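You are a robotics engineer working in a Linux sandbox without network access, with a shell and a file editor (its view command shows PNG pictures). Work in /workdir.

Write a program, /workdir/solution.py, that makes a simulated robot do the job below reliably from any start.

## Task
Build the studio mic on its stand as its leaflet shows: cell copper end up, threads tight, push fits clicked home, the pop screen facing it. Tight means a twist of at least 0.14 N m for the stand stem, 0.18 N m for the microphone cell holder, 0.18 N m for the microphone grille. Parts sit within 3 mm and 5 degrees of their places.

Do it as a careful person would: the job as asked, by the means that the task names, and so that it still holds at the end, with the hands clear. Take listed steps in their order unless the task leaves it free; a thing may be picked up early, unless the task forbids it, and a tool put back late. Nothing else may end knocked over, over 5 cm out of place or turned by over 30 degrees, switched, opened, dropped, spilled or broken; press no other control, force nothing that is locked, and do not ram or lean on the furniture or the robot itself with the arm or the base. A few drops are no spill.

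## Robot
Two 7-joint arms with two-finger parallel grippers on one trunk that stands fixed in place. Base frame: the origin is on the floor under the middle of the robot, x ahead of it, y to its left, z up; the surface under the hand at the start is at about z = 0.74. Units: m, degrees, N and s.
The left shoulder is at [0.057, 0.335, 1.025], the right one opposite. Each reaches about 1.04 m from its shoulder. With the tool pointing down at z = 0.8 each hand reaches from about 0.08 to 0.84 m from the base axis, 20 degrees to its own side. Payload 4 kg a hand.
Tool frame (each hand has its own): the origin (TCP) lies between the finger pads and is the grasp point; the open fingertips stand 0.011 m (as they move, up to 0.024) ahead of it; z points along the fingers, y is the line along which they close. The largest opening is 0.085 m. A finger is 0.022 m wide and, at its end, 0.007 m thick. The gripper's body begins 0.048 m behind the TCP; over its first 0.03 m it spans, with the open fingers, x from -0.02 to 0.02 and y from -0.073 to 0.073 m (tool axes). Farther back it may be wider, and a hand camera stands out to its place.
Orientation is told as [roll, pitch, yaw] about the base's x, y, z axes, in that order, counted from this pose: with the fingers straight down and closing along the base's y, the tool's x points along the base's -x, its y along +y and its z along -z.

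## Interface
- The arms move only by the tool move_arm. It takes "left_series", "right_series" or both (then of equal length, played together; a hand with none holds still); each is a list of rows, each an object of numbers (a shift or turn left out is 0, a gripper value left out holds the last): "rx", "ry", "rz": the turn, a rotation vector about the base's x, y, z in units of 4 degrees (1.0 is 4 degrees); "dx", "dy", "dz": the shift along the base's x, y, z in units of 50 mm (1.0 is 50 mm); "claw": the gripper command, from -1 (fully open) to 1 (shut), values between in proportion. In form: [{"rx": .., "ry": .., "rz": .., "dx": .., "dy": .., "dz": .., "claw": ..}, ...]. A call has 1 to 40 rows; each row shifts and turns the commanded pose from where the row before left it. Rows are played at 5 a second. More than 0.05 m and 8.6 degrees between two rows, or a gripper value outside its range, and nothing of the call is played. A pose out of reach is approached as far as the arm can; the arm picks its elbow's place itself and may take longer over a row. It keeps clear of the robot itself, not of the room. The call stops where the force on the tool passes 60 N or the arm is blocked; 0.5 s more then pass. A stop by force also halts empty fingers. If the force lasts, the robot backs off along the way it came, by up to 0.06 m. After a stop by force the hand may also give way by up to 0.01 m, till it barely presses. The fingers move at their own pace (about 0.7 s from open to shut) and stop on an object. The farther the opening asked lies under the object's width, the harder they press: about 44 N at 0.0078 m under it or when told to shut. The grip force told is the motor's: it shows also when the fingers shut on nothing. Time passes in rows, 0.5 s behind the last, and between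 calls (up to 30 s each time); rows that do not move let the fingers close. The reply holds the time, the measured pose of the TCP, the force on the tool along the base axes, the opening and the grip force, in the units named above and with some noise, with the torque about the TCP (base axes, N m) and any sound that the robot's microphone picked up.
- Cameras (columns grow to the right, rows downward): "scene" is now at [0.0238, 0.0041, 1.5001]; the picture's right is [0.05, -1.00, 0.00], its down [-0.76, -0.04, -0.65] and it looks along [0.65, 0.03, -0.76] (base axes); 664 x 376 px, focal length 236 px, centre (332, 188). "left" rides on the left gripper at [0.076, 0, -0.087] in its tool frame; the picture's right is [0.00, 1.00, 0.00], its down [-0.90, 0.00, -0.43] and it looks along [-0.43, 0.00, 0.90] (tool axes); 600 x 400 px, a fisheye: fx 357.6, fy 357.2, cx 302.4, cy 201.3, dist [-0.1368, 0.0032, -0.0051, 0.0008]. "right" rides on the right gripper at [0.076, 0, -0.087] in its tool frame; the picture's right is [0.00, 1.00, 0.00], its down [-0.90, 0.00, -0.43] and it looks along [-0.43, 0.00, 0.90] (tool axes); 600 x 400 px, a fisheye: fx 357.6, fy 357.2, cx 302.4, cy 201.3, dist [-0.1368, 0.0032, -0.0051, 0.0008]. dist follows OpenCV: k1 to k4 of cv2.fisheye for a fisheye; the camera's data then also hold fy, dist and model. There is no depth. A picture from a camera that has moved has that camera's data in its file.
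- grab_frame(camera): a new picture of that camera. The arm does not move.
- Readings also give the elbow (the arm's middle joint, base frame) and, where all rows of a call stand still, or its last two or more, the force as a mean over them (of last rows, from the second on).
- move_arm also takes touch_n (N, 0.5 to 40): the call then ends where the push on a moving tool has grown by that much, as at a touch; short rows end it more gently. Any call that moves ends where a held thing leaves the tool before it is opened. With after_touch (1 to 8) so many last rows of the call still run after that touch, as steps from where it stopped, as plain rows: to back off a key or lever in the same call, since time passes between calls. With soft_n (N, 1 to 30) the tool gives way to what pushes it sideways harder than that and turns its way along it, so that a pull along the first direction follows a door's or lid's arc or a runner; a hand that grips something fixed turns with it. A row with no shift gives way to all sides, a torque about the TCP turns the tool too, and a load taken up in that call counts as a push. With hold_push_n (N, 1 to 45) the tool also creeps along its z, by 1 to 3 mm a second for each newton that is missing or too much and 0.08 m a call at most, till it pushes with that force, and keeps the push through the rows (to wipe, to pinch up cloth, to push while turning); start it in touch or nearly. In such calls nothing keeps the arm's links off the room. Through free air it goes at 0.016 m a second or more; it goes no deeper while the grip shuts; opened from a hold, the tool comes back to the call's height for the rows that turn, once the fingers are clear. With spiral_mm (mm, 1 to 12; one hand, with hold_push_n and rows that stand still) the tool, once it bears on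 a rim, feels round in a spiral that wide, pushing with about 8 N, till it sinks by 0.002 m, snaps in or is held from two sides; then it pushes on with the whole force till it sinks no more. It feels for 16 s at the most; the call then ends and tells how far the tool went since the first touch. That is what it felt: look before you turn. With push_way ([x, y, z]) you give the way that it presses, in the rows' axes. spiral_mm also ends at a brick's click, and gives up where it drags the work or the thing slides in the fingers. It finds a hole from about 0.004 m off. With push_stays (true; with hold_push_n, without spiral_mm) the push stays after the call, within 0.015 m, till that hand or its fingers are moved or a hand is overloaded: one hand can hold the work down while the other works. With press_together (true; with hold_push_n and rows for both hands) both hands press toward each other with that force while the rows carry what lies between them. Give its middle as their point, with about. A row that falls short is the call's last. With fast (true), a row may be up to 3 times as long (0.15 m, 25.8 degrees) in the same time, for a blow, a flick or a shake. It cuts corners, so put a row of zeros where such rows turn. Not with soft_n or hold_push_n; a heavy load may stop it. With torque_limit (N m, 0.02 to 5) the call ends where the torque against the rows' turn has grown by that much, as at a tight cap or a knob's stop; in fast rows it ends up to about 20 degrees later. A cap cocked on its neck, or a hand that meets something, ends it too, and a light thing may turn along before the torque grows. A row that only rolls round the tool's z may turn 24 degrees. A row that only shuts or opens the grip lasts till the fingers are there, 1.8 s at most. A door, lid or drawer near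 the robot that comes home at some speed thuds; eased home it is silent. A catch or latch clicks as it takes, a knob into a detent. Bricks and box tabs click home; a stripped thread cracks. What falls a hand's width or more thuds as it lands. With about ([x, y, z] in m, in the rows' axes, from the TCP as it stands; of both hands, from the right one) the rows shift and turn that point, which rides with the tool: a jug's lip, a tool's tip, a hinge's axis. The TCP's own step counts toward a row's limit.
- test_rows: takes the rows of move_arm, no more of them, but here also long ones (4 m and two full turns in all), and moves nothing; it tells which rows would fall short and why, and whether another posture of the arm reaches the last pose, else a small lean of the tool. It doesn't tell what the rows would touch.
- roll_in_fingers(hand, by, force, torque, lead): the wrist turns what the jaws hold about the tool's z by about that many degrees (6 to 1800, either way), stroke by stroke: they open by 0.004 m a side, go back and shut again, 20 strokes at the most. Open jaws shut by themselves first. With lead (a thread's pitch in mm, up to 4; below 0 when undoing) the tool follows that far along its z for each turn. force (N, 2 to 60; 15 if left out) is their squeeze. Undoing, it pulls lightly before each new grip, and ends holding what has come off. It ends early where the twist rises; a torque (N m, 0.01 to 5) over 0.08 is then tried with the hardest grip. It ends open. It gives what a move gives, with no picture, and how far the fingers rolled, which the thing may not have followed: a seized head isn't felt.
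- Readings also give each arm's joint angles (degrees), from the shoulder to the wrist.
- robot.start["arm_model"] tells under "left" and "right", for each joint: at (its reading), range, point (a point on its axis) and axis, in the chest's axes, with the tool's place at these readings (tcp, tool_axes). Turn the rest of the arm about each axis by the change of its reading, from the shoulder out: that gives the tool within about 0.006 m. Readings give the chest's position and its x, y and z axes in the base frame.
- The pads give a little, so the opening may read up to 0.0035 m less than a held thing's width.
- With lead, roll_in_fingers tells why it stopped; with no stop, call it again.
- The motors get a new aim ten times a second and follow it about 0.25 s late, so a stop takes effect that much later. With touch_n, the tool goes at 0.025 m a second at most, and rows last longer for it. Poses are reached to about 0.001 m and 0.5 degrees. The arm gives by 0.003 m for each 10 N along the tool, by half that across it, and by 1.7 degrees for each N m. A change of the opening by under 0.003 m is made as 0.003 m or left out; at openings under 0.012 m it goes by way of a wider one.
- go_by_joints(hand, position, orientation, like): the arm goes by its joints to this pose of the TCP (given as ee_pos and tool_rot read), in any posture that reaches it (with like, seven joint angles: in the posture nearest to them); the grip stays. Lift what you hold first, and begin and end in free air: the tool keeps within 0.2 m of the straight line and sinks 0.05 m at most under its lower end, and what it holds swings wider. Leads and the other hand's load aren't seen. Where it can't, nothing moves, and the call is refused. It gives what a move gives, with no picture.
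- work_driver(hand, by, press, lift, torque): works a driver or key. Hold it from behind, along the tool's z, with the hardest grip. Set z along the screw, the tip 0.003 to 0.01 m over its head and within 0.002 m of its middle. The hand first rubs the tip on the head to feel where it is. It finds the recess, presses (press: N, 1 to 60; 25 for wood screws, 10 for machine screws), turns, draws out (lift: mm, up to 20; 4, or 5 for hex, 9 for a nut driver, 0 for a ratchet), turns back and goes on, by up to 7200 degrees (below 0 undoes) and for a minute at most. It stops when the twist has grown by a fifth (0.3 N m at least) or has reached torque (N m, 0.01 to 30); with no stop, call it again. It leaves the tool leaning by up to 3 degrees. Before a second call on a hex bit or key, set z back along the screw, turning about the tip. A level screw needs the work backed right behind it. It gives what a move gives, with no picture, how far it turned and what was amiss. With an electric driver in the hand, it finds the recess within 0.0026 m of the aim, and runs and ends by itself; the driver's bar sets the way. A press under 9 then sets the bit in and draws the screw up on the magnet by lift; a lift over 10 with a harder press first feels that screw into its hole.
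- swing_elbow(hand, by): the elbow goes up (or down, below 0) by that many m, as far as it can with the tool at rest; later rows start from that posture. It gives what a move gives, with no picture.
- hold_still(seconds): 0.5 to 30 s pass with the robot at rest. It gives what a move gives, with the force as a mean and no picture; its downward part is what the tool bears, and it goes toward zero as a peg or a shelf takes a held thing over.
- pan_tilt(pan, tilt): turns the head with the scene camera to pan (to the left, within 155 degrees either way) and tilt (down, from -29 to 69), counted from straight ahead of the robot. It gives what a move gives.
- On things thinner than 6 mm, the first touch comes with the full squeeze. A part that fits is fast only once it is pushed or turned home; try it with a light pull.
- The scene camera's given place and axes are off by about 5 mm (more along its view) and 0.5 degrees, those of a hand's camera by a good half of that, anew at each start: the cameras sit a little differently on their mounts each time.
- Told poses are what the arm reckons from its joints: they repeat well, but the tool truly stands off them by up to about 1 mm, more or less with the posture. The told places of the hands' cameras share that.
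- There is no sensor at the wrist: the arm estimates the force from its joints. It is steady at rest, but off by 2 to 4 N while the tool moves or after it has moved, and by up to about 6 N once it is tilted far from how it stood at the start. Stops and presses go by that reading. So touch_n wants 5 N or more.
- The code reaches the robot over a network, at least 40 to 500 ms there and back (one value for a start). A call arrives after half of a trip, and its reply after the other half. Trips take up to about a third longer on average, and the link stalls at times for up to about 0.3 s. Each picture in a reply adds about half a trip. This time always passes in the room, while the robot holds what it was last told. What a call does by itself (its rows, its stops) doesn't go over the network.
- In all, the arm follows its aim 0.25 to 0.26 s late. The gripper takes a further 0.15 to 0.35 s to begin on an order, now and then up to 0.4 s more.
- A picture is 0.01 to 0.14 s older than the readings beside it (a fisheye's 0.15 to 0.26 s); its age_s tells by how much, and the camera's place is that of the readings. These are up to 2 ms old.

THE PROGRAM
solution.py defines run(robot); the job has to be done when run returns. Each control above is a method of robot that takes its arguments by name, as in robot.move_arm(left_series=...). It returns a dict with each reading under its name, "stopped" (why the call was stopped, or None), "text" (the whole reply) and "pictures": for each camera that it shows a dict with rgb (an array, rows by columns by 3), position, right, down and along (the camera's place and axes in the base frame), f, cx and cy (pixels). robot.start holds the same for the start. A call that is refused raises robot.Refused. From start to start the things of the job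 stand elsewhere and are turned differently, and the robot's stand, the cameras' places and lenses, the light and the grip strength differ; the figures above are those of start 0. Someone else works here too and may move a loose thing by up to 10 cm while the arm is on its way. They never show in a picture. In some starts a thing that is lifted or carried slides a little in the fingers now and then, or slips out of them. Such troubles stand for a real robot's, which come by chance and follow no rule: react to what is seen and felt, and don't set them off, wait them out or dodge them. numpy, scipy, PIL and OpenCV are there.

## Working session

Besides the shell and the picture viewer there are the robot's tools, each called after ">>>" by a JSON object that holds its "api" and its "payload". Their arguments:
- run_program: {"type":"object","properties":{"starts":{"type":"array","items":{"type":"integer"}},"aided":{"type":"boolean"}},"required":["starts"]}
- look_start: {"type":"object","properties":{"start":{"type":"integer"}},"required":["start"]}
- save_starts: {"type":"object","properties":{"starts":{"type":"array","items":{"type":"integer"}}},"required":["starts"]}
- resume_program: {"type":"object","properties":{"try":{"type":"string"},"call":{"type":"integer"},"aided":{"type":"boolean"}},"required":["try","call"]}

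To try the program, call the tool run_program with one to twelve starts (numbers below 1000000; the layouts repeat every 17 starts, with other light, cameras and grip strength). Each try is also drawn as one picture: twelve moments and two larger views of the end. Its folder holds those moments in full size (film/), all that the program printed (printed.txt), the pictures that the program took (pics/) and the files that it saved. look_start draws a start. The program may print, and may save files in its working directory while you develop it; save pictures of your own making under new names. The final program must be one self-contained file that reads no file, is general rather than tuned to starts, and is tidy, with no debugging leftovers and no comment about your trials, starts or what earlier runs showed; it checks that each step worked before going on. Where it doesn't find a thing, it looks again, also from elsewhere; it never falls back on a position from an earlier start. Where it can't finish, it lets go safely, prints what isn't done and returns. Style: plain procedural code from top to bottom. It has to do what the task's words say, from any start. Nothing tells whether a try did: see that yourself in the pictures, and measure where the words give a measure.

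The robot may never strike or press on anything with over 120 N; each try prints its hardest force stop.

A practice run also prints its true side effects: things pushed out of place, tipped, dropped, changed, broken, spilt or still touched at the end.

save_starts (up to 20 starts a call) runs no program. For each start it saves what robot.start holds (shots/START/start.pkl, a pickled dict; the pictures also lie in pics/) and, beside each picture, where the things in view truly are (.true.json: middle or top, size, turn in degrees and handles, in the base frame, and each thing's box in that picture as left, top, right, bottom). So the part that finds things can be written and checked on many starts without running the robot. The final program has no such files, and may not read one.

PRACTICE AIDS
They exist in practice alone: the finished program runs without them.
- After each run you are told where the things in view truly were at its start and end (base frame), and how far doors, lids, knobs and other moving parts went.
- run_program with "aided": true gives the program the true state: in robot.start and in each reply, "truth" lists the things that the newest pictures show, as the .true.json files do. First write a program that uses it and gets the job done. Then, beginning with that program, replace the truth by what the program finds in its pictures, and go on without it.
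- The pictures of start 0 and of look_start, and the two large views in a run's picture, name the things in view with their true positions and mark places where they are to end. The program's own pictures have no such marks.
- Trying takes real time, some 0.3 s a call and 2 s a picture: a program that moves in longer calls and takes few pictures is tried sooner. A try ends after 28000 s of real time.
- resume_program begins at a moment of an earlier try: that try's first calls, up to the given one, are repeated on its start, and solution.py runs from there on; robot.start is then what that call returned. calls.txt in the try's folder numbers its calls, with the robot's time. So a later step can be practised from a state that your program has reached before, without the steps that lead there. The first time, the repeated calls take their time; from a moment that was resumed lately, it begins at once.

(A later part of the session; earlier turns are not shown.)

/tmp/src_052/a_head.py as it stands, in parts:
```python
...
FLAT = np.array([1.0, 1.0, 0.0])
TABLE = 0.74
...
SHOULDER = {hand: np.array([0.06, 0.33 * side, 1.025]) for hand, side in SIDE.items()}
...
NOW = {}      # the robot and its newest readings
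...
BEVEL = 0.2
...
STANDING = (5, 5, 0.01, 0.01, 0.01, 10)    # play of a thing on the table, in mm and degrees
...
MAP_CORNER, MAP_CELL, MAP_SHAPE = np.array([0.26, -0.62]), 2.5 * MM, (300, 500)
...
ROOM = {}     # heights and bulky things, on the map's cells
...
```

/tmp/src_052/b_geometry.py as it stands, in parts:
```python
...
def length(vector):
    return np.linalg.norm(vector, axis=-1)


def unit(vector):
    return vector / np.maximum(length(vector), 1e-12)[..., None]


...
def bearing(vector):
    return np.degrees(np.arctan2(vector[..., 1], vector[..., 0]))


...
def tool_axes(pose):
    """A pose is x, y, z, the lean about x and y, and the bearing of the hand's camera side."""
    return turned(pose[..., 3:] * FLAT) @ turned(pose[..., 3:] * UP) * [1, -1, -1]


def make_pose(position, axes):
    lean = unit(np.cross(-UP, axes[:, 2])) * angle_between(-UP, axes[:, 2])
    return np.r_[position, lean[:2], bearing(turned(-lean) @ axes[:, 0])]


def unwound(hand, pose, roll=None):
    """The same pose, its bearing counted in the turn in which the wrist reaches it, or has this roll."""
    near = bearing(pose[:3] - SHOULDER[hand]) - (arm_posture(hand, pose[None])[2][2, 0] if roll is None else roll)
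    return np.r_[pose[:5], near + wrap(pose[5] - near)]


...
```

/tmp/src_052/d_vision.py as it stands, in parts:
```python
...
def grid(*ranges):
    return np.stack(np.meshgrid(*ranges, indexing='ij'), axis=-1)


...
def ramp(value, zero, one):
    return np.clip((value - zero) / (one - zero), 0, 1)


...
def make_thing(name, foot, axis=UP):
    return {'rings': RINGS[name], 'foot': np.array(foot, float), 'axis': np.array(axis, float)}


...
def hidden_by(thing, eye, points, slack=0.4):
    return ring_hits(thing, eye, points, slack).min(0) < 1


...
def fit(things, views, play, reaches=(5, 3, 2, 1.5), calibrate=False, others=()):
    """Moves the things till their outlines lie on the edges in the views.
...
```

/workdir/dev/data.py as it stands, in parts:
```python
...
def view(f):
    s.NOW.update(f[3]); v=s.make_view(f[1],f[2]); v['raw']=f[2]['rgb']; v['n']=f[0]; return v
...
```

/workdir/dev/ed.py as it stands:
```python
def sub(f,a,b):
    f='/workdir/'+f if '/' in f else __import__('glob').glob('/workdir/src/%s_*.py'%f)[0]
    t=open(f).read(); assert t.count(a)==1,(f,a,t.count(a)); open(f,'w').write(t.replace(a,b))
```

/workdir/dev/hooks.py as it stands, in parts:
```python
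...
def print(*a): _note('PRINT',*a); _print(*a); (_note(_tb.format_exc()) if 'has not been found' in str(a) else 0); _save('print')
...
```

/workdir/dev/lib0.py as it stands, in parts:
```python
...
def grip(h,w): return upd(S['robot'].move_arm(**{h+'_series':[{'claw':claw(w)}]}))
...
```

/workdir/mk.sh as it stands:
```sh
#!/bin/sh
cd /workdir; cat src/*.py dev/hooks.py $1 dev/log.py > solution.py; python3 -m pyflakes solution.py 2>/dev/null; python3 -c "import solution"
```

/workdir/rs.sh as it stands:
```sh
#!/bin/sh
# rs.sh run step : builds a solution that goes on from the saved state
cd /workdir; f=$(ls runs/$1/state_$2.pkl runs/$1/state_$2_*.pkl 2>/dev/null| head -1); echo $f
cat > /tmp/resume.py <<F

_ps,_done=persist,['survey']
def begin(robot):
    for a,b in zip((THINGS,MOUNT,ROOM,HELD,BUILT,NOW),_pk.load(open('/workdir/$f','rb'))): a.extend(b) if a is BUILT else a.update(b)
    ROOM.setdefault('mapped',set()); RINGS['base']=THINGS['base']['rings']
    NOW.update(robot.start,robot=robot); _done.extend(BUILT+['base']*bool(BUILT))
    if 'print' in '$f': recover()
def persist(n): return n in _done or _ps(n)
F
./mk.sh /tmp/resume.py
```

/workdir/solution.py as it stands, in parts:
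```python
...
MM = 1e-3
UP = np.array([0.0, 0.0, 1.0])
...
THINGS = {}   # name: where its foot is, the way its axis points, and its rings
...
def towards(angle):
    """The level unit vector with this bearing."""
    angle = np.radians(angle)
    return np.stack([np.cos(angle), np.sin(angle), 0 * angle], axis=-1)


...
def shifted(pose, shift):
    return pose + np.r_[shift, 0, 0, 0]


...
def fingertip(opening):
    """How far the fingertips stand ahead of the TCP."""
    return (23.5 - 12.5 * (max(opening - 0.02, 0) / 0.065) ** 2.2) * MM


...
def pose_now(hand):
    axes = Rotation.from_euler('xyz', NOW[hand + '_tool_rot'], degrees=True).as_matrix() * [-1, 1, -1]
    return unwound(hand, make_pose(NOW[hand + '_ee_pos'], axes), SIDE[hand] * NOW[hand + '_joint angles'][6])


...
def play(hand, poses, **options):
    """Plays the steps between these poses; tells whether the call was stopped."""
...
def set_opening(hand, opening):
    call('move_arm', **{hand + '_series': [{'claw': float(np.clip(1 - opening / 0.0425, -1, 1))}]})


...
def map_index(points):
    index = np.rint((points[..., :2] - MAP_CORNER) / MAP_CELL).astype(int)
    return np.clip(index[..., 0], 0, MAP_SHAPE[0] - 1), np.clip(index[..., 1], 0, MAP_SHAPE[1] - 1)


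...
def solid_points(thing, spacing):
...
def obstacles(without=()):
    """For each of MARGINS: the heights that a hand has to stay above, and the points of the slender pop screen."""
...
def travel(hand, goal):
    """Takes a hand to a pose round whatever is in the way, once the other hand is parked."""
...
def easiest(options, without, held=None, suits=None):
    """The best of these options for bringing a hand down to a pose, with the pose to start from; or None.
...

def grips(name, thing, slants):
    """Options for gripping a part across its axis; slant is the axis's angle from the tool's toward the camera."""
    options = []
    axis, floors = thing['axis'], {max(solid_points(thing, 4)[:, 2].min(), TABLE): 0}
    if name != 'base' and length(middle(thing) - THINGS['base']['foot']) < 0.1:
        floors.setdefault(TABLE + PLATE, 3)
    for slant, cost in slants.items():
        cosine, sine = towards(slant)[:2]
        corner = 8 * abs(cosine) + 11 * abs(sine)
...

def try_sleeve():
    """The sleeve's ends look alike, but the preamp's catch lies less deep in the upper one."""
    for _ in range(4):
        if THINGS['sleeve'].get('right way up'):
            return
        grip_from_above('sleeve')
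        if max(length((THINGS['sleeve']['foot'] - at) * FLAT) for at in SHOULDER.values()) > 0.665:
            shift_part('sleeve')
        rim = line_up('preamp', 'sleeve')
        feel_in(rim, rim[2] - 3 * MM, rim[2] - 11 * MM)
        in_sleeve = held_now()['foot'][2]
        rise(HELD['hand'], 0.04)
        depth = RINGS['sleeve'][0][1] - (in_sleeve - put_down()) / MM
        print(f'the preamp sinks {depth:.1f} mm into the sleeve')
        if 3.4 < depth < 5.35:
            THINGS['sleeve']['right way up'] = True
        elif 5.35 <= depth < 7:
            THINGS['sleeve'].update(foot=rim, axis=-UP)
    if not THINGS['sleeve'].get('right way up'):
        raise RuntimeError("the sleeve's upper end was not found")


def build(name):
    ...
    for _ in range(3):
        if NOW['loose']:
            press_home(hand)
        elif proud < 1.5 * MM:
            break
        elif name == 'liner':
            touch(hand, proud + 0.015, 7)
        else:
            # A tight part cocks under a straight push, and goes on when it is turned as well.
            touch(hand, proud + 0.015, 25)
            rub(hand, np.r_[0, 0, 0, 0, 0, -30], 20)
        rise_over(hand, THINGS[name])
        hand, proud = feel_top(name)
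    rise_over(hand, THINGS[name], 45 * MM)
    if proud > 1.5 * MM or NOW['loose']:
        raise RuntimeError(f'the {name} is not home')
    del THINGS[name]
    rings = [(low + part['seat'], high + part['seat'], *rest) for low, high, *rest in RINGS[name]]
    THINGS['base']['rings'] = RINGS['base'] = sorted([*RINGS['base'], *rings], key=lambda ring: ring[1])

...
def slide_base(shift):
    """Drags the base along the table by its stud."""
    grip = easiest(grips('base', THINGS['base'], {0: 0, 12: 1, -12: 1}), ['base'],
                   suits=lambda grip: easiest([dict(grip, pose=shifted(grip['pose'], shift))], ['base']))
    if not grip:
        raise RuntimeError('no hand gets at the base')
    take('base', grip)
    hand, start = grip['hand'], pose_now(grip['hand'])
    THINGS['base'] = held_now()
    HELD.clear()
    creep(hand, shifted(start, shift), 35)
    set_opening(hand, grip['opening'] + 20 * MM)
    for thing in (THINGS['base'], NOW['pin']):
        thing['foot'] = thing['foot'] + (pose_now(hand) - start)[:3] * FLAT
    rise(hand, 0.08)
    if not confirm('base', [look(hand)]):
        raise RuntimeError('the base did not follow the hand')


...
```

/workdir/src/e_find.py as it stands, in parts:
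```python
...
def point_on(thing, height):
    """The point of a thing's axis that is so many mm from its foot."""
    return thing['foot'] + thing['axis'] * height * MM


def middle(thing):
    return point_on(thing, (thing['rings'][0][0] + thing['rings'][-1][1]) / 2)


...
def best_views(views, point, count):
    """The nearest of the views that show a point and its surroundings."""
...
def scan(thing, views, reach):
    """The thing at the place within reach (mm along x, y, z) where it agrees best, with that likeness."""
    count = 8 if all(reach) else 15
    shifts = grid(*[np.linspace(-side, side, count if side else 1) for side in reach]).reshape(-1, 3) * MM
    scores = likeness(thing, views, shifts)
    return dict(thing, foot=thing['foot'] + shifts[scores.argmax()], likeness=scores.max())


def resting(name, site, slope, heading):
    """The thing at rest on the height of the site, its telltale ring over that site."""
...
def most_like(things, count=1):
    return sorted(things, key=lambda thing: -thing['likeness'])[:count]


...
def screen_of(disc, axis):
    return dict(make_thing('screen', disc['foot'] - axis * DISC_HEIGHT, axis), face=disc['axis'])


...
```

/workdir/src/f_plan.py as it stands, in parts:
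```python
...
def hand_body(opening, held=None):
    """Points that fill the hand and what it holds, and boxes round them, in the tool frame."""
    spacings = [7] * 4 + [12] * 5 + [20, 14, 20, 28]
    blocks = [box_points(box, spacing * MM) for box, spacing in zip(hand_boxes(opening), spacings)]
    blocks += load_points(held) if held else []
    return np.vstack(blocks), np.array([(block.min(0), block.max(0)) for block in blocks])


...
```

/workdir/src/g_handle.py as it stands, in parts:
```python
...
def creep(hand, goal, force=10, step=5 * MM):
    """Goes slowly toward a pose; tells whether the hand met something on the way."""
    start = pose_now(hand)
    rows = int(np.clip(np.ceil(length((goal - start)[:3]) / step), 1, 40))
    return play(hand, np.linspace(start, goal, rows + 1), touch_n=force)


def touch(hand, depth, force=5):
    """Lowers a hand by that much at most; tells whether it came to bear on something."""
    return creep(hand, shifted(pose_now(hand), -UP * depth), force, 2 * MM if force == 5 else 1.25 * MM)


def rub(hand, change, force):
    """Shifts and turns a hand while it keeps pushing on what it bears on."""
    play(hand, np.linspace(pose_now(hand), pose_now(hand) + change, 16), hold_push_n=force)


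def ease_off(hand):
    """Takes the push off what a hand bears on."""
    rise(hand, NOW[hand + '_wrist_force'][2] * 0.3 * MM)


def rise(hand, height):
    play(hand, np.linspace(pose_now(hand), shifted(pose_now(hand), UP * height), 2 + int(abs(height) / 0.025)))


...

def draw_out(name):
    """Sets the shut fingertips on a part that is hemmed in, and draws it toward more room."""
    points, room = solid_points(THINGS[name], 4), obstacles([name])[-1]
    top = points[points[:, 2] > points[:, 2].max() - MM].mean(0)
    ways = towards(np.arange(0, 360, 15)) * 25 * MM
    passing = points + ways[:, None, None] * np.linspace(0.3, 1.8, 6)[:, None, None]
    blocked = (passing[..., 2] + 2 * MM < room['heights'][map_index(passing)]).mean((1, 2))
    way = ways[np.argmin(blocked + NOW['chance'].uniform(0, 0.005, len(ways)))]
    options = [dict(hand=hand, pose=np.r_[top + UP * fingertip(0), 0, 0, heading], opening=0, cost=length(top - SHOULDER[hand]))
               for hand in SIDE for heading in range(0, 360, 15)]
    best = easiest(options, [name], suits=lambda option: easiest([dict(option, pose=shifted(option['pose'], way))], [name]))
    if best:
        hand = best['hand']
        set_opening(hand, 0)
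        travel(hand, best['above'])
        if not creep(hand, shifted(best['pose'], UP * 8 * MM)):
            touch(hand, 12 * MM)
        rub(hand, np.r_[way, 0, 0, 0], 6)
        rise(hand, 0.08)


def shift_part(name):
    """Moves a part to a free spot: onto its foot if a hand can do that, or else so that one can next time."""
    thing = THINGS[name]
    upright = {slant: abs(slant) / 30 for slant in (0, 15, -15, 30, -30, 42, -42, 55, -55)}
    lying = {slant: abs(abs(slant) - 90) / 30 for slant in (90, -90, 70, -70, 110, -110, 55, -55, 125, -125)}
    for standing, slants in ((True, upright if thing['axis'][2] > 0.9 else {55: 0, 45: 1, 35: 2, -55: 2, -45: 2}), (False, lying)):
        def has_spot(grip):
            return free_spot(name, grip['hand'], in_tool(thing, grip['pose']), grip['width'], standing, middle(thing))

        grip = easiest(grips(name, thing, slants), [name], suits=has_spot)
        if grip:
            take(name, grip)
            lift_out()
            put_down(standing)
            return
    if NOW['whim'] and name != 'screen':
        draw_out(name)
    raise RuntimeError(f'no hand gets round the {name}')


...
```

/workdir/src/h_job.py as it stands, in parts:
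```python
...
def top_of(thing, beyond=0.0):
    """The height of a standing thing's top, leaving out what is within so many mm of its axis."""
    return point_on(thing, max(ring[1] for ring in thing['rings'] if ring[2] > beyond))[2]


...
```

```bash
cd /workdir && PYTHONPATH=dev python3 - <<'E'
t=open('src/g_handle.py').read()
a=t.index('def draw_out('); b=t.index('def shift_part(')
t=t[:a]+'''def push_out(name):
    """Pushes a part that is hemmed in toward more room, with the shut fingertips."""
    points, heights, options = solid_points(THINGS[name], 4), obstacles([name])[-1]['heights'], []
    centre = points.mean(0)
    for angle in range(0, 360, 15):
        way = towards(angle)
        passing = points + way * np.arange(8, 48, 8)[:, None, None] * MM
        blocked = np.mean(passing[..., 2] + 2 * MM < heights[map_index(passing)])
        behind = centre - way * (((centre - points) @ way).max() + 11 * MM) + UP * fingertip(0)
        options += [dict(hand=hand, pose=np.r_[behind, 0, 0, angle + turn], push=way * 28 * MM, opening=0, cost=50 * blocked)
                    for hand in SIDE for turn in (90, -90)]
    best = easiest(options, [name], suits=lambda option: ends_clear(option, option['push'], name))
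    if best:
        hand = best['hand']
        set_opening(hand, 0)
        travel(hand, best['above'])
        if not creep(hand, best['pose']):
            creep(hand, shifted(best['pose'], best['push']), step=2 * MM)
        rise(hand, 0.08)


'''+t[b:]
t=t.replace('draw_out(name)','push_out(name)')
a=t.index('def rub('); b=t.index('def ease_off(')
t=t[:a]+t[b:]
open('src/g_handle.py','w').write(t)
from ed import sub
sub('f','def grips(name','''def ends_clear(option, shift, name):
    """Tells whether a hand that shifts a thing along the table has room where that ends."""
    return easiest([dict(option, pose=shifted(option['pose'], shift))], [name])


def grips(name''')
sub('h','''suits=lambda grip: easiest([dict(grip, pose=shifted(grip['pose'], shift))], ['base']))''','''suits=lambda grip: ends_clear(grip, shift, 'base'))''')
sub('h','''            # A tight part cocks under a straight push, and goes on when it is turned as well.
            touch(hand, proud + 0.015, 25)
            rub(hand, np.r_[0, 0, 0, 0, 0, -30], 20)
''','''            wring_down(hand, proud + 0.015)
''')
sub('h','def try_sleeve():','''def wring_down(hand, depth):
    """A tight part cocks under a straight push, so it is turned as well, the way that tightens the threads."""
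    touch(hand, depth, 25)
    play(hand, np.linspace(pose_now(hand), pose_now(hand) - [0, 0, 0, 0, 0, 30], 16), hold_push_n=20)


def try_sleeve():''')
E
./rs.sh 052_start87 print_272; echo "
_p2=persist
def persist(n):
    return n in ('survey','base','stem','spacer') and _p2(n)" >> solution.py
```

```text
runs/052_start87/state_print_272.pkl
```

>>> {"api": "resume_program", "payload": {"try": "052_start87", "call": 272, "aided": true}}

```text
start 87: the program ran to its end; ended at 902 s after 230 calls; force stops 0; side effects: none; picture: runs/058_start87/film.png
truly, at the start (base frame, m): microphone stand base middle [0.624, 0.016, 0.755], turned -90.0 degrees; brass spacer middle [0.461, -0.047, 0.744], turned -5.0 degrees; orange rubber damper middle [0.511, 0.143, 0.744], turned -3.0 degrees; copper-topped cell middle [0.432, 0.187, 0.765], turned -107.0 degrees; red trim ring middle [0.623, 0.149, 0.744], turned 6.0 degrees; yellow foam liner middle [0.624, -0.13, 0.754], turned 5.0 degrees; stand stem middle [0.413, -0.232, 0.753], turned -98.0 degrees; microphone cell holder middle [0.522, 0.007, 0.761], turned -90.0 degrees; blue microphone sleeve middle [0.532, -0.225, 0.761], turned -164.0 degrees; microphone preamplifier middle [0.606, 0.274, 0.759], turned 96.0 degrees; microphone capsule middle [0.675, -0.118, 0.751], turned -68.0 degrees; microphone grille middle [0.654, -0.228, 0.763], turned 65.0 degrees; pop screen middle [0.702, 0.251, 0.855], turned -84.0 degrees; brass thumb nut middle [0.595, -0.463, 0.895], turned -90.0 degrees; peg board middle [0.705, 0.226, 0.754], turned -84.0 degrees
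truly, at the end (base frame, m): microphone stand base middle [0.602, 0.017, 0.755], turned -89.0 degrees; brass spacer middle [0.603, 0.017, 0.784], turned -23.0 degrees; orange rubber damper middle [0.511, 0.143, 0.744], turned -3.0 degrees; copper-topped cell middle [0.432, 0.187, 0.765], turned -107.0 degrees; red trim ring middle [0.623, 0.149, 0.744], turned 6.0 degrees; yellow foam liner middle [0.624, -0.13, 0.754], turned 5.0 degrees; stand stem middle [0.602, 0.017, 0.782], turned 69.0 degrees; microphone cell holder middle [0.397, -0.127, 0.77], turned 7.0 degrees; blue microphone sleeve middle [0.532, -0.225, 0.761], turned -164.0 degrees; microphone preamplifier middle [0.606, 0.274, 0.759], turned 96.0 degrees; microphone capsule middle [0.675, -0.118, 0.751], turned -68.0 degrees; microphone grille middle [0.654, -0.228, 0.763], turned 65.0 degrees; pop screen middle [0.702, 0.251, 0.855], turned -84.0 degrees; brass thumb nut middle [0.595, -0.463, 0.895], turned -90.0 degrees; valve guard middle [0.595, -0.56, 0.881], turned -90.0 degrees; valve middle [0.595, -0.51, 0.828], turned -90.0 degrees
spacer: no hand gets round the spacer
spacer: no hand gets round the spacer
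not fitted: damper, holder, cell, sleeve, preamp, capsule, ring, liner, grille, screen
```

```bash
cd /workdir && cat src/*.py > /tmp/final.py; awk 'length>120 {print FILENAME":"FNR": "$0}' src/*.py | sed 's/src\///; s/_[a-z]*\.py//' ; python3 - <<'E'
import ast,re
t=open('/tmp/final.py').read()
for n in ast.parse(t).body:
    names=[n.name] if isinstance(n,ast.FunctionDef) else [x.id for x in ast.walk(n) if isinstance(x,ast.Name) and isinstance(x.ctx,ast.Store)] if isinstance(n,ast.Assign) else []
    for x in names:
        if len(re.findall(r'\b'+x+r'\b',t))<2: print('unused',x)
E
```

```text
a:94: VIEWPOINTS = ((0.46, 0.06, 0, -90), (0.64, 0.14, 0, -100), (0.7, 0.28, 15, -10), (0.62, 0.14, 0, 70), (0.47, 0.27, 0, 110))
c:49:     """Goes by the joints to a pose near the shoulder, where the first and third joint may have wound against each other."""
d:125:     outer, inner = (np.sqrt(np.maximum(r ** 2 - miss, 0) / speed) for r in (radius - slack, (bore + slack) * (bore > 0)))
d:154:         for height, r in ((low + BEVEL, radius - BEVEL), (high - BEVEL, radius - BEVEL), (low, abs(bore)), (high, bore)):
e:118:     return -4 * MM < points[:, 2].min() - TABLE < 32 * MM and max(inside.mean(), ROOM['bulky'][map_index(points)].mean()) < 0.3
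e:137:             guesses += most_like([scan(resting(name, site, slope, heading), near[:3], 14 * FLAT) for heading in headings], 2)
e:160:         guesses = [scan(make_thing(name, site - axis * heights[colour] * MM, axis), near[:3], (10, 10, 10)) for axis in axes]
e:186:         showing = best_views([view for view in views if not hidden_by(base, view['position'], ends, -3).any()], centre, 5)
e:214:         rods = [scan(screen_of(disc, axis), best_views(views, disc['foot'] - axis * 0.12, 4), 14 * FLAT) for axis in axes]
e:230:     return grid(*[corner + np.arange(count) * MAP_CELL for corner, count in zip(MAP_CORNER, MAP_SHAPE)], [TABLE])[:, :, 0]
f:63:     return sorted(ways, key=lambda way: length(np.diff(way, axis=0) * [1, 1, 1, 1e-3, 1e-3, 3e-4]).sum() + 0.01 * len(way))
f:109:                 reachable.append(dict(option, cost=option['cost'] + 2 * effort ** 2 + NOW['chance'].uniform(0, NOW['whim'])))
f:160:                     options.append(dict(hand=hand, pose=make_pose(position + UP * lift, axes), width=width, opening=width + spare,
f:198:         costs = 4 * length(spots - near) + 2.5 * ramp(room[map_index(spots)], 0.075, 0.04) + 2 * ramp(spots[:, 1], 0.06, 0.16)
g:36:             fit([THINGS[key] for key in THINGS if key != 'disc'], views, STANDING, (10, 6, 4, 3, 2, 1.5), calibrate=True)
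g:134:     pose = unwound(hand, make_pose(after['foot'] + turn @ (grip['pose'][:3] - before['foot']), turn @ tool_axes(grip['pose'])))
g:213:         options += [dict(hand=hand, pose=np.r_[behind, 0, 0, angle + turn], push=way * 28 * MM, opening=0, cost=50 * blocked)
g:230:     for standing, slants in ((True, upright if thing['axis'][2] > 0.9 else {55: 0, 45: 1, 35: 2, -55: 2, -45: 2}), (False, lying)):
g:250:         grip = thing['axis'][2] > 0.99 and easiest(grips(name, dict(thing, axis=UP), {0: 0}), [name] + ['base'] * int(on_stand))
h:12:     options = [dict(hand=hand, pose=np.r_[point, 0, 0, bearing(point - SHOULDER[hand]) + roll], opening=opening, rise=MM,
h:35:             crown = dict(whole, rings=[ring for ring in whole['rings'] if point_on(whole, ring[1] + 62)[2] > top_of(whole)])
h:44:     places = [towards(angle) * ring * spread for ring, count in enumerate((1, 6, 9)) for angle in range(0, 360, 360 // count)]
```

```bash
cd /workdir && PYTHONPATH=dev python3 - <<'E'
from ed import sub
sub('a',"VIEWPOINTS = ((0.46, 0.06, 0, -90), (0.64, 0.14, 0, -100), (0.7, 0.28, 15, -10), (0.62, 0.14, 0, 70), (0.47, 0.27, 0, 110))\n",
"""# For the left hand, and mirrored for the right one: x, y, lean and bearing.
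VIEWPOINTS = ((0.46, 0.06, 0, -90), (0.64, 0.14, 0, -100), (0.7, 0.28, 15, -10), (0.62, 0.14, 0, 70),
              (0.47, 0.27, 0, 110))
""")
sub('c','"""Goes by the joints to a pose near the shoulder, where the first and third joint may have wound against each other."""','"""Goes by the joints to a pose near the shoulder, unwinding the first and third joint on the way."""')
sub('d',"    outer, inner = (np.sqrt(np.maximum(r ** 2 - miss, 0) / speed) for r in (radius - slack, (bore + slack) * (bore > 0)))",
"    outer, inner = (np.sqrt(np.maximum(r ** 2 - miss, 0) / speed)\n                    for r in (radius - slack, (bore + slack) * (bore > 0)))")
sub('d',"        for height, r in ((low + BEVEL, radius - BEVEL), (high - BEVEL, radius - BEVEL), (low, abs(bore)), (high, bore)):",
"        rim = radius - BEVEL\n        for height, r in ((low + BEVEL, rim), (high - BEVEL, rim), (low, abs(bore)), (high, bore)):")
sub('e',"    return -4 * MM < points[:, 2].min() - TABLE < 32 * MM and max(inside.mean(), ROOM['bulky'][map_index(points)].mean()) < 0.3",
"    overlap = max(inside.mean(), ROOM['bulky'][map_index(points)].mean())\n    return -4 * MM < points[:, 2].min() - TABLE < 32 * MM and overlap < 0.3")
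sub('e',"""            headings = range(0, 360, 360 if abs(slope) == 90 else 12)
            guesses += most_like([scan(resting(name, site, slope, heading), near[:3], 14 * FLAT) for heading in headings], 2)""",
"""            postures = [resting(name, site, slope, heading) for heading in range(0, 1 if abs(slope) == 90 else 360, 12)]
            guesses += most_like([scan(thing, near[:3], 14 * FLAT) for thing in postures], 2)""")
sub('e',"        guesses = [scan(make_thing(name, site - axis * heights[colour] * MM, axis), near[:3], (10, 10, 10)) for axis in axes]",
"        postures = [make_thing(name, site - axis * heights[colour] * MM, axis) for axis in axes]\n        guesses = [scan(thing, near[:3], (10, 10, 10)) for thing in postures]")
sub('e',"        showing = best_views([view for view in views if not hidden_by(base, view['position'], ends, -3).any()], centre, 5)",
"        unhidden = [view for view in views if not hidden_by(base, view['position'], ends, -3).any()]\n        showing = best_views(unhidden, centre, 5)")
sub('e',"""        rods = [scan(screen_of(disc, axis), best_views(views, disc['foot'] - axis * 0.12, 4), 14 * FLAT) for axis in axes]
        screen = max(rods, key=lambda thing: thing['likeness'])
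        screen = screen_of(disc, unit(disc['foot'] - middle(screen)))""",
"""        rods = [scan(screen_of(disc, axis), best_views(views, disc['foot'] - axis * 0.12, 4), 14 * FLAT)
                for axis in axes]
        screen = screen_of(disc, unit(disc['foot'] - middle(most_like(rods)[0])))""")
sub('e',"best = max(best, dict(scan(pin, showing, 2 * FLAT), views=showing), key=lambda thing: thing['likeness'])","best = most_like([best, dict(scan(pin, showing, 2 * FLAT), views=showing)])[0]")
sub('e',"    return grid(*[corner + np.arange(count) * MAP_CELL for corner, count in zip(MAP_CORNER, MAP_SHAPE)], [TABLE])[:, :, 0]",
"    x, y = (corner + np.arange(count) * MAP_CELL for corner, count in zip(MAP_CORNER, MAP_SHAPE))\n    return grid(x, y, [TABLE])[:, :, 0]")
sub('f',"    return sorted(ways, key=lambda way: length(np.diff(way, axis=0) * [1, 1, 1, 1e-3, 1e-3, 3e-4]).sum() + 0.01 * len(way))",
"    weights = [1, 1, 1, 1e-3, 1e-3, 3e-4]\n    return sorted(ways, key=lambda way: length(np.diff(way, axis=0) * weights).sum() + 0.01 * len(way))")
sub('f',"                reachable.append(dict(option, cost=option['cost'] + 2 * effort ** 2 + NOW['chance'].uniform(0, NOW['whim'])))",
"                whim = NOW['chance'].uniform(0, NOW['whim'])\n                reachable.append(dict(option, cost=option['cost'] + 2 * effort ** 2 + whim))")
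sub('f',"""    Each option has a hand, a pose, an opening and a cost, to which strain and lack of room add.
""","""    Each option has a hand, a pose, an opening and a cost, to which strain and lack of room add, and
    after a mishap also chance, so that the same choice is not made over and over.
""")
sub('f',"""                    options.append(dict(hand=hand, pose=make_pose(position + UP * lift, axes), width=width, opening=width + spare,
                                        cost=cost + floors[floor] + 4 * abs(y[2]) + (spare < 10 * MM)))""",
"""                    options.append(dict(hand=hand, width=width, opening=width + spare,
                                        pose=make_pose(position + UP * lift, axes),
                                        cost=cost + floors[floor] + 4 * abs(y[2]) + (spare < 10 * MM)))""")
sub('f',"""        costs = 4 * length(spots - near) + 2.5 * ramp(room[map_index(spots)], 0.075, 0.04) + 2 * ramp(spots[:, 1], 0.06, 0.16)
""","")
sub('f',"""    body, part, options = hand_body(width, held)[0]""","""    crowding = ramp(room[map_index(spots)], 0.075, 0.04)
    costs = 4 * length(spots - near) + 2.5 * crowding + 2 * ramp(spots[:, 1], 0.06, 0.16)
    body, part, options = hand_body(width, held)[0]""")
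sub('g',"            fit([THINGS[key] for key in THINGS if key != 'disc'], views, STANDING, (10, 6, 4, 3, 2, 1.5), calibrate=True)",
"            on_table = [THINGS[key] for key in THINGS if key != 'disc']\n            fit(on_table, views, STANDING, (10, 6, 4, 3, 2, 1.5), calibrate=True)")
sub('g',"    pose = unwound(hand, make_pose(after['foot'] + turn @ (grip['pose'][:3] - before['foot']), turn @ tool_axes(grip['pose'])))",
"    position = after['foot'] + turn @ (grip['pose'][:3] - before['foot'])\n    pose = unwound(hand, make_pose(position, turn @ tool_axes(grip['pose'])))")
sub('g',"""        options += [dict(hand=hand, pose=np.r_[behind, 0, 0, angle + turn], push=way * 28 * MM, opening=0, cost=50 * blocked)
                    for hand in SIDE for turn in (90, -90)]""","""        options += [dict(hand=hand, pose=np.r_[behind, 0, 0, angle + turn], push=way * 28 * MM, opening=0,
                         cost=50 * blocked) for hand in SIDE for turn in (90, -90)]""")
sub('g',"    for standing, slants in ((True, upright if thing['axis'][2] > 0.9 else {55: 0, 45: 1, 35: 2, -55: 2, -45: 2}), (False, lying)):",
"    raising = {55: 0, 45: 1, 35: 2, -55: 2, -45: 2}\n    for standing, slants in ((True, upright if thing['axis'][2] > 0.9 else raising), (False, lying)):")
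sub('g',"        grip = thing['axis'][2] > 0.99 and easiest(grips(name, dict(thing, axis=UP), {0: 0}), [name] + ['base'] * int(on_stand))",
"        without = [name, 'base'] if on_stand else [name]\n        grip = thing['axis'][2] > 0.99 and easiest(grips(name, dict(thing, axis=UP), {0: 0}), without)")
sub('h',"""    options = [dict(hand=hand, pose=np.r_[point, 0, 0, bearing(point - SHOULDER[hand]) + roll], opening=opening, rise=MM,
                    cost=abs(roll)""","""    options = [dict(hand=hand, pose=np.r_[point, 0, 0, bearing(point - SHOULDER[hand]) + roll], opening=opening,
                    rise=MM, cost=abs(roll)""")
sub('h',"            crown = dict(whole, rings=[ring for ring in whole['rings'] if point_on(whole, ring[1] + 62)[2] > top_of(whole)])",
"            upper = [ring for ring in whole['rings'] if point_on(whole, ring[1] + 62)[2] > top_of(whole)]\n            crown = dict(whole, rings=upper)")
sub('h',"    places = [towards(angle) * ring * spread for ring, count in enumerate((1, 6, 9)) for angle in range(0, 360, 360 // count)]",
"    places = [towards(angle) * ring * spread\n              for ring, count in enumerate((1, 6, 9)) for angle in range(0, 360, 360 // count)]")
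E
awk 'length>120 {print FILENAME":"FNR}' src/*.py; sed -i 's/^TRIES=4/TRIES=6/' dev/hooks.py; ./mk.sh; cp -r src /tmp/src_059
```

```text
(no output)
```

>>> {"api": "run_program", "payload": {"starts": [102,107,104,105,110,113], "aided": true}}

```text
start 102: the program ran to its end; ended at 1782 s after 790 calls; force stops 0; side effects: none; picture: runs/059_start102/film.png
truly, at the start (base frame, m): microphone stand base middle [0.562, 0.104, 0.755], turned -89.0 degrees; brass spacer middle [0.689, 0.064, 0.744], turned 156.0 degrees; orange rubber damper middle [0.748, 0.076, 0.744], turned -108.0 degrees; copper-topped cell middle [0.664, 0.394, 0.765], turned 29.0 degrees; red trim ring middle [0.655, 0.254, 0.744], turned 38.0 degrees; yellow foam liner middle [0.584, 0.227, 0.754], turned 160.0 degrees; stand stem middle [0.519, -0.022, 0.753], turned 119.0 degrees; microphone cell holder middle [0.861, 0.359, 0.761], turned 172.0 degrees; blue microphone sleeve middle [0.696, -0.053, 0.773], turned -95.0 degrees; microphone preamplifier middle [0.674, 0.165, 0.759], turned -3.0 degrees; microphone capsule middle [0.455, -0.078, 0.751], turned -41.0 degrees; microphone grille middle [0.614, -0.149, 0.763], turned -72.0 degrees; pop screen middle [0.776, 0.31, 0.855], turned -94.0 degrees; brass thumb nut middle [0.645, -0.363, 0.895], turned -90.0 degrees; valve middle [0.645, -0.41, 0.828], turned -90.0 degrees; orange tray middle [0.727, -0.25, 0.754], turned -90.0 degrees
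truly, at the end (base frame, m): microphone stand base middle [0.55, 0.094, 0.755], turned -91.0 degrees; brass spacer middle [0.551, 0.094, 0.784], turned 147.0 degrees; orange rubber damper middle [0.549, 0.094, 0.792], turned -94.0 degrees; red trim ring middle [0.55, 0.094, 0.89], turned -59.0 degrees; stand stem middle [0.55, 0.094, 0.782], turned -148.0 degrees; microphone cell holder middle [0.55, 0.094, 0.826], turned 36.0 degrees; blue microphone sleeve middle [0.55, 0.094, 0.847], turned -117.0 degrees; microphone grille middle [0.55, 0.095, 0.918], turned -121.0 degrees; pop screen middle [0.504, 0.095, 0.861], turned 88.0 degrees; valve guard middle [0.645, -0.46, 0.881], turned -90.0 degrees; brass thumb nut middle [0.645, -0.363, 0.895], turned -90.0 degrees; brass thumb nut middle [0.645, -0.557, 0.895], turned -90.0 degrees; valve middle [0.645, -0.46, 0.828], turned -90.0 degrees; valve middle [0.645, -0.41, 0.828], turned -90.0 degrees; valve middle [0.645, -0.51, 0.828], turned -90.0 degrees; valve amplifier volume knob middle [0.6, -0.548, 0.767], turned to 0.0 degrees (shut -135.0, open 135.0)
truly, parts that move: valve amplifier volume knob turns from -135 (shut) to 135 (open) degrees: 0 at the start, 0 to 0 on the way, 0 at the end
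the preamp sinks 4.7 mm into the sleeve
the microphone is built

start 107: the program ran to its end; ended at 1795 s after 866 calls; force stops 0; side effects: none; picture: runs/059_start107/film.png
truly, at the start (base frame, m): microphone stand base middle [0.647, 0.007, 0.755], turned -83.0 degrees; brass spacer middle [0.449, 0.09, 0.744], turned 121.0 degrees; orange rubber damper middle [0.489, 0.018, 0.744], turned -100.0 degrees; copper-topped cell middle [0.492, 0.05, 0.765], turned -71.0 degrees; red trim ring middle [0.472, 0.163, 0.744], turned -97.0 degrees; yellow foam liner middle [0.491, -0.048, 0.754], turned -35.0 degrees; stand stem middle [0.527, -0.143, 0.753], turned -132.0 degrees; microphone cell holder middle [0.602, 0.314, 0.761], turned -169.0 degrees; blue microphone sleeve middle [0.531, -0.273, 0.761], turned 39.0 degrees; microphone preamplifier middle [0.511, 0.271, 0.759], turned -10.0 degrees; microphone capsule middle [0.706, -0.093, 0.751], turned -78.0 degrees; microphone grille middle [0.408, -0.123, 0.763], turned -1.0 degrees; pop screen middle [0.69, 0.206, 0.855], turned -95.0 degrees; peg board middle [0.688, 0.181, 0.754], turned -95.0 degrees
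truly, at the end (base frame, m): microphone stand base middle [0.606, 0.009, 0.755], turned -78.0 degrees; red trim ring middle [0.606, 0.009, 0.89], turned 180.0 degrees; stand stem middle [0.606, 0.009, 0.782], turned -37.0 degrees; microphone cell holder middle [0.606, 0.009, 0.826], turned 52.0 degrees; blue microphone sleeve middle [0.606, 0.009, 0.847], turned -39.0 degrees; microphone preamplifier middle [0.606, 0.009, 0.894], turned -5.0 degrees; microphone grille middle [0.606, 0.009, 0.918], turned -31.0 degrees; pop screen middle [0.561, -0.001, 0.861], turned 102.0 degrees; brass thumb nut middle [0.595, -0.463, 0.895], turned -90.0 degrees; valve guard middle [0.595, -0.56, 0.881], turned -90.0 degrees; valve middle [0.595, -0.51, 0.828], turned -90.0 degrees; valve middle [0.595, -0.56, 0.828], turned -90.0 degrees; brass thumb nut middle [0.595, -0.657, 0.895], turned -90.0 degrees; valve middle [0.595, -0.61, 0.828], turned -90.0 degrees; valve amplifier volume knob middle [0.55, -0.648, 0.767], turned to 0.0 degrees (shut -135.0, open 135.0); valve amplifier middle [0.627, -0.56, 0.82], turned -90.0 degrees
truly, parts that move: valve amplifier volume knob turns from -135 (shut) to 135 (open) degrees: 0 at the start, 0 to 0 on the way, 0 at the end
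spacer: the fingers did not get hold of the spacer
the preamp sinks 5.7 mm into the sleeve
the preamp sinks 4.4 mm into the sleeve
the microphone is built

start 104: the program ran to its end; ended at 1743 s after 854 calls; force stops 0; side effects: none; picture: runs/059_start104/film.png
truly, at the start (base frame, m): microphone stand base middle [0.624, 0.016, 0.755], turned -90.0 degrees; brass spacer middle [0.461, -0.047, 0.744], turned -5.0 degrees; orange rubber damper middle [0.511, 0.143, 0.744], turned -3.0 degrees; copper-topped cell middle [0.432, 0.187, 0.765], turned -107.0 degrees; red trim ring middle [0.623, 0.149, 0.744], turned 6.0 degrees; yellow foam liner middle [0.624, -0.13, 0.754], turned 5.0 degrees; stand stem middle [0.413, -0.232, 0.753], turned -98.0 degrees; microphone cell holder middle [0.522, 0.007, 0.761], turned -90.0 degrees; blue microphone sleeve middle [0.532, -0.225, 0.761], turned -164.0 degrees; microphone preamplifier middle [0.606, 0.274, 0.759], turned 96.0 degrees; microphone capsule middle [0.675, -0.118, 0.751], turned -68.0 degrees; microphone grille middle [0.654, -0.228, 0.763], turned 65.0 degrees; pop screen middle [0.702, 0.251, 0.855], turned -84.0 degrees; brass thumb nut middle [0.595, -0.463, 0.895], turned -90.0 degrees; peg board middle [0.705, 0.226, 0.754], turned -84.0 degrees; orange tray middle [0.677, -0.35, 0.754], turned -90.0 degrees
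truly, at the end (base frame, m): microphone stand base middle [0.604, 0.018, 0.755], turned -88.0 degrees; red trim ring middle [0.604, 0.018, 0.89], turned -73.0 degrees; stand stem middle [0.604, 0.018, 0.782], turned -39.0 degrees; microphone cell holder middle [0.604, 0.018, 0.826], turned -1.0 degrees; blue microphone sleeve middle [0.604, 0.018, 0.847], turned 52.0 degrees; microphone preamplifier middle [0.604, 0.018, 0.893], turned 73.0 degrees; microphone grille middle [0.604, 0.018, 0.918], turned -12.0 degrees; pop screen middle [0.558, 0.017, 0.861], turned -89.0 degrees; brass thumb nut middle [0.595, -0.463, 0.895], turned -90.0 degrees; valve guard middle [0.595, -0.56, 0.881], turned -90.0 degrees; valve middle [0.595, -0.51, 0.828], turned -90.0 degrees; valve middle [0.595, -0.56, 0.828], turned -90.0 degrees; brass thumb nut middle [0.595, -0.657, 0.895], turned -90.0 degrees; valve middle [0.595, -0.61, 0.828], turned -90.0 degrees; valve amplifier volume knob middle [0.55, -0.648, 0.767], turned to 0.0 degrees (shut -135.0, open 135.0); valve amplifier middle [0.627, -0.56, 0.82], turned -90.0 degrees
truly, parts that move: valve amplifier volume knob turns from -135 (shut) to 135 (open) degrees: 0 at the start, 0 to 0 on the way, 0 at the end
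holder: the hand met something on its way to the holder
cell: it slipped out of the fingers
the preamp sinks 4.6 mm into the sleeve
the microphone is built

start 105: the program ran to its end; ended at 1566 s after 692 calls; force stops 0; side effects: none; picture: runs/059_start105/film.png
truly, at the start (base frame, m): microphone stand base middle [0.667, 0.015, 0.755], turned -76.0 degrees; brass spacer middle [0.416, 0.175, 0.744], turned 70.0 degrees; orange rubber damper middle [0.541, -0.035, 0.744], turned -160.0 degrees; copper-topped cell middle [0.427, 0.087, 0.765], turned 103.0 degrees; red trim ring middle [0.376, 0.095, 0.744], turned 0.0 degrees; yellow foam liner middle [0.66, -0.223, 0.754], turned 71.0 degrees; stand stem middle [0.639, -0.127, 0.753], turned -149.0 degrees; microphone cell holder middle [0.533, 0.122, 0.761], turned -170.0 degrees; blue microphone sleeve middle [0.427, 0.02, 0.761], turned 169.0 degrees; microphone preamplifier middle [0.523, 0.266, 0.759], turned -170.0 degrees; microphone capsule middle [0.544, -0.136, 0.751], turned 172.0 degrees; microphone grille middle [0.574, -0.232, 0.763], turned -32.0 degrees; pop screen middle [0.643, 0.259, 0.855], turned -89.0 degrees; peg board middle [0.644, 0.234, 0.754], turned -89.0 degrees
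truly, at the end (base frame, m): microphone stand base middle [0.613, 0.006, 0.755], turned -76.0 degrees; red trim ring middle [0.613, 0.006, 0.89], turned -146.0 degrees; stand stem middle [0.613, 0.006, 0.782], turned 61.0 degrees; microphone cell holder middle [0.613, 0.006, 0.826], turned 25.0 degrees; blue microphone sleeve middle [0.613, 0.006, 0.847], turned -128.0 degrees; microphone preamplifier middle [0.613, 0.007, 0.893], turned 13.0 degrees; microphone grille middle [0.613, 0.007, 0.918], turned -148.0 degrees; pop screen middle [0.568, -0.005, 0.861], turned -75.0 degrees; brass thumb nut middle [0.595, -0.463, 0.895], turned -90.0 degrees; valve guard middle [0.595, -0.56, 0.881], turned -90.0 degrees; valve middle [0.595, -0.51, 0.828], turned -90.0 degrees; valve middle [0.595, -0.56, 0.828], turned -90.0 degrees; brass thumb nut middle [0.595, -0.657, 0.895], turned -90.0 degrees; valve middle [0.595, -0.61, 0.828], turned -90.0 degrees; valve amplifier volume knob middle [0.55, -0.648, 0.767], turned to 0.0 degrees (shut -135.0, open 135.0); valve amplifier middle [0.627, -0.56, 0.82], turned -90.0 degrees
truly, parts that move: valve amplifier volume knob turns from -135 (shut) to 135 (open) degrees: 0 at the start, 0 to 0 on the way, 0 at the end
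the preamp sinks 4.6 mm into the sleeve
the microphone is built

start 110: the program ran to its end; ended at 1783 s after 820 calls; force stops 0; side effects: none; picture: runs/059_start110/film.png
truly, at the start (base frame, m): microphone stand base middle [0.431, -0.208, 0.755], turned 107.0 degrees; brass spacer middle [0.66, 0.004, 0.744], turned 14.0 degrees; orange rubber damper middle [0.543, -0.046, 0.744], turned 75.0 degrees; copper-topped cell middle [0.536, 0.133, 0.765], turned -96.0 degrees; red trim ring middle [0.471, 0.054, 0.744], turned -137.0 degrees; yellow foam liner middle [0.717, -0.004, 0.754], turned 36.0 degrees; stand stem middle [0.751, -0.091, 0.753], turned 104.0 degrees; microphone cell holder middle [0.428, 0.19, 0.761], turned 40.0 degrees; blue microphone sleeve middle [0.621, 0.142, 0.761], turned -46.0 degrees; microphone preamplifier middle [0.575, 0.23, 0.759], turned 30.0 degrees; microphone capsule middle [0.62, -0.109, 0.751], turned 40.0 degrees; microphone grille middle [0.697, -0.245, 0.763], turned -144.0 degrees; pop screen middle [0.726, 0.223, 0.855], turned -80.0 degrees; brass thumb nut middle [0.645, -0.463, 0.895], turned -90.0 degrees
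truly, at the end (base frame, m): microphone stand base middle [0.419, -0.189, 0.755], turned 103.0 degrees; orange rubber damper middle [0.419, -0.189, 0.792], turned 64.0 degrees; red trim ring middle [0.419, -0.189, 0.89], turned 129.0 degrees; stand stem middle [0.419, -0.189, 0.782], turned -147.0 degrees; microphone cell holder middle [0.419, -0.189, 0.826], turned 175.0 degrees; blue microphone sleeve middle [0.419, -0.189, 0.847], turned 21.0 degrees; microphone preamplifier middle [0.419, -0.189, 0.893], turned -67.0 degrees; microphone grille middle [0.419, -0.189, 0.918], turned -122.0 degrees; pop screen middle [0.464, -0.179, 0.861], turned 103.0 degrees; brass thumb nut middle [0.645, -0.463, 0.895], turned -90.0 degrees; valve guard middle [0.645, -0.56, 0.881], turned -90.0 degrees; valve middle [0.645, -0.51, 0.828], turned -90.0 degrees; valve middle [0.645, -0.56, 0.828], turned -90.0 degrees; brass thumb nut middle [0.645, -0.657, 0.895], turned -90.0 degrees; valve middle [0.645, -0.61, 0.828], turned -90.0 degrees
the preamp sinks 4.5 mm into the sleeve
capsule: the fingers did not get hold of the capsule
the microphone is built

start 113: the program ran to its end; ended at 2253 s after 1063 calls; force stops 0; side effects: none; picture: runs/059_start113/film.png
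truly, at the start (base frame, m): microphone stand base middle [0.628, -0.008, 0.755], turned -83.0 degrees; brass spacer middle [0.484, 0.108, 0.744], turned 118.0 degrees; orange rubber damper middle [0.404, 0.008, 0.744], turned 67.0 degrees; copper-topped cell middle [0.757, 0.184, 0.765], turned -91.0 degrees; red trim ring middle [0.51, -0.122, 0.744], turned 118.0 degrees; yellow foam liner middle [0.738, 0.078, 0.754], turned 83.0 degrees; stand stem middle [0.658, -0.151, 0.753], turned 114.0 degrees; microphone cell holder middle [0.505, -0.017, 0.761], turned 7.0 degrees; blue microphone sleeve middle [0.577, 0.121, 0.761], turned -114.0 degrees; microphone preamplifier middle [0.465, 0.191, 0.759], turned -161.0 degrees; microphone capsule middle [0.712, -0.214, 0.751], turned -51.0 degrees; microphone grille middle [0.563, -0.288, 0.763], turned 11.0 degrees; pop screen middle [0.707, 0.205, 0.855], turned -90.0 degrees; peg board middle [0.707, 0.18, 0.754], turned -90.0 degrees; brass thumb nut middle [0.595, -0.463, 0.895], turned -90.0 degrees
truly, at the end (base frame, m): microphone stand base middle [0.605, -0.008, 0.755], turned -85.0 degrees; brass spacer middle [0.605, -0.008, 0.784], turned 151.0 degrees; red trim ring middle [0.605, -0.008, 0.89], turned 55.0 degrees; stand stem middle [0.605, -0.008, 0.782], turned -64.0 degrees; microphone cell holder middle [0.605, -0.008, 0.826], turned 36.0 degrees; blue microphone sleeve middle [0.605, -0.008, 0.847], turned -30.0 degrees; microphone preamplifier middle [0.605, -0.008, 0.893], turned 147.0 degrees; microphone grille middle [0.605, -0.008, 0.918], turned 45.0 degrees; pop screen middle [0.559, -0.012, 0.861], turned -84.0 degrees; brass thumb nut middle [0.595, -0.463, 0.895], turned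 -90.0 degrees; valve guard middle [0.595, -0.56, 0.881], turned -90.0 degrees; valve middle [0.595, -0.51, 0.828], turned -90.0 degrees; valve middle [0.595, -0.56, 0.828], turned -90.0 degrees; brass thumb nut middle [0.595, -0.657, 0.895], turned -90.0 degrees; valve middle [0.595, -0.61, 0.828], turned -90.0 degrees; valve amplifier volume knob middle [0.55, -0.648, 0.767], turned to 0.0 degrees (shut -135.0, open 135.0)
truly, parts that move: valve amplifier volume knob turns from -135 (shut) to 135 (open) degrees: 0 at the start, 0 to 0 on the way, 0 at the end
holder: the left hand fell short of its aim
the preamp sinks 7.9 mm into the sleeve
the preamp sinks 6.2 mm into the sleeve
the preamp sinks 4.7 mm into the sleeve
the microphone is built
```

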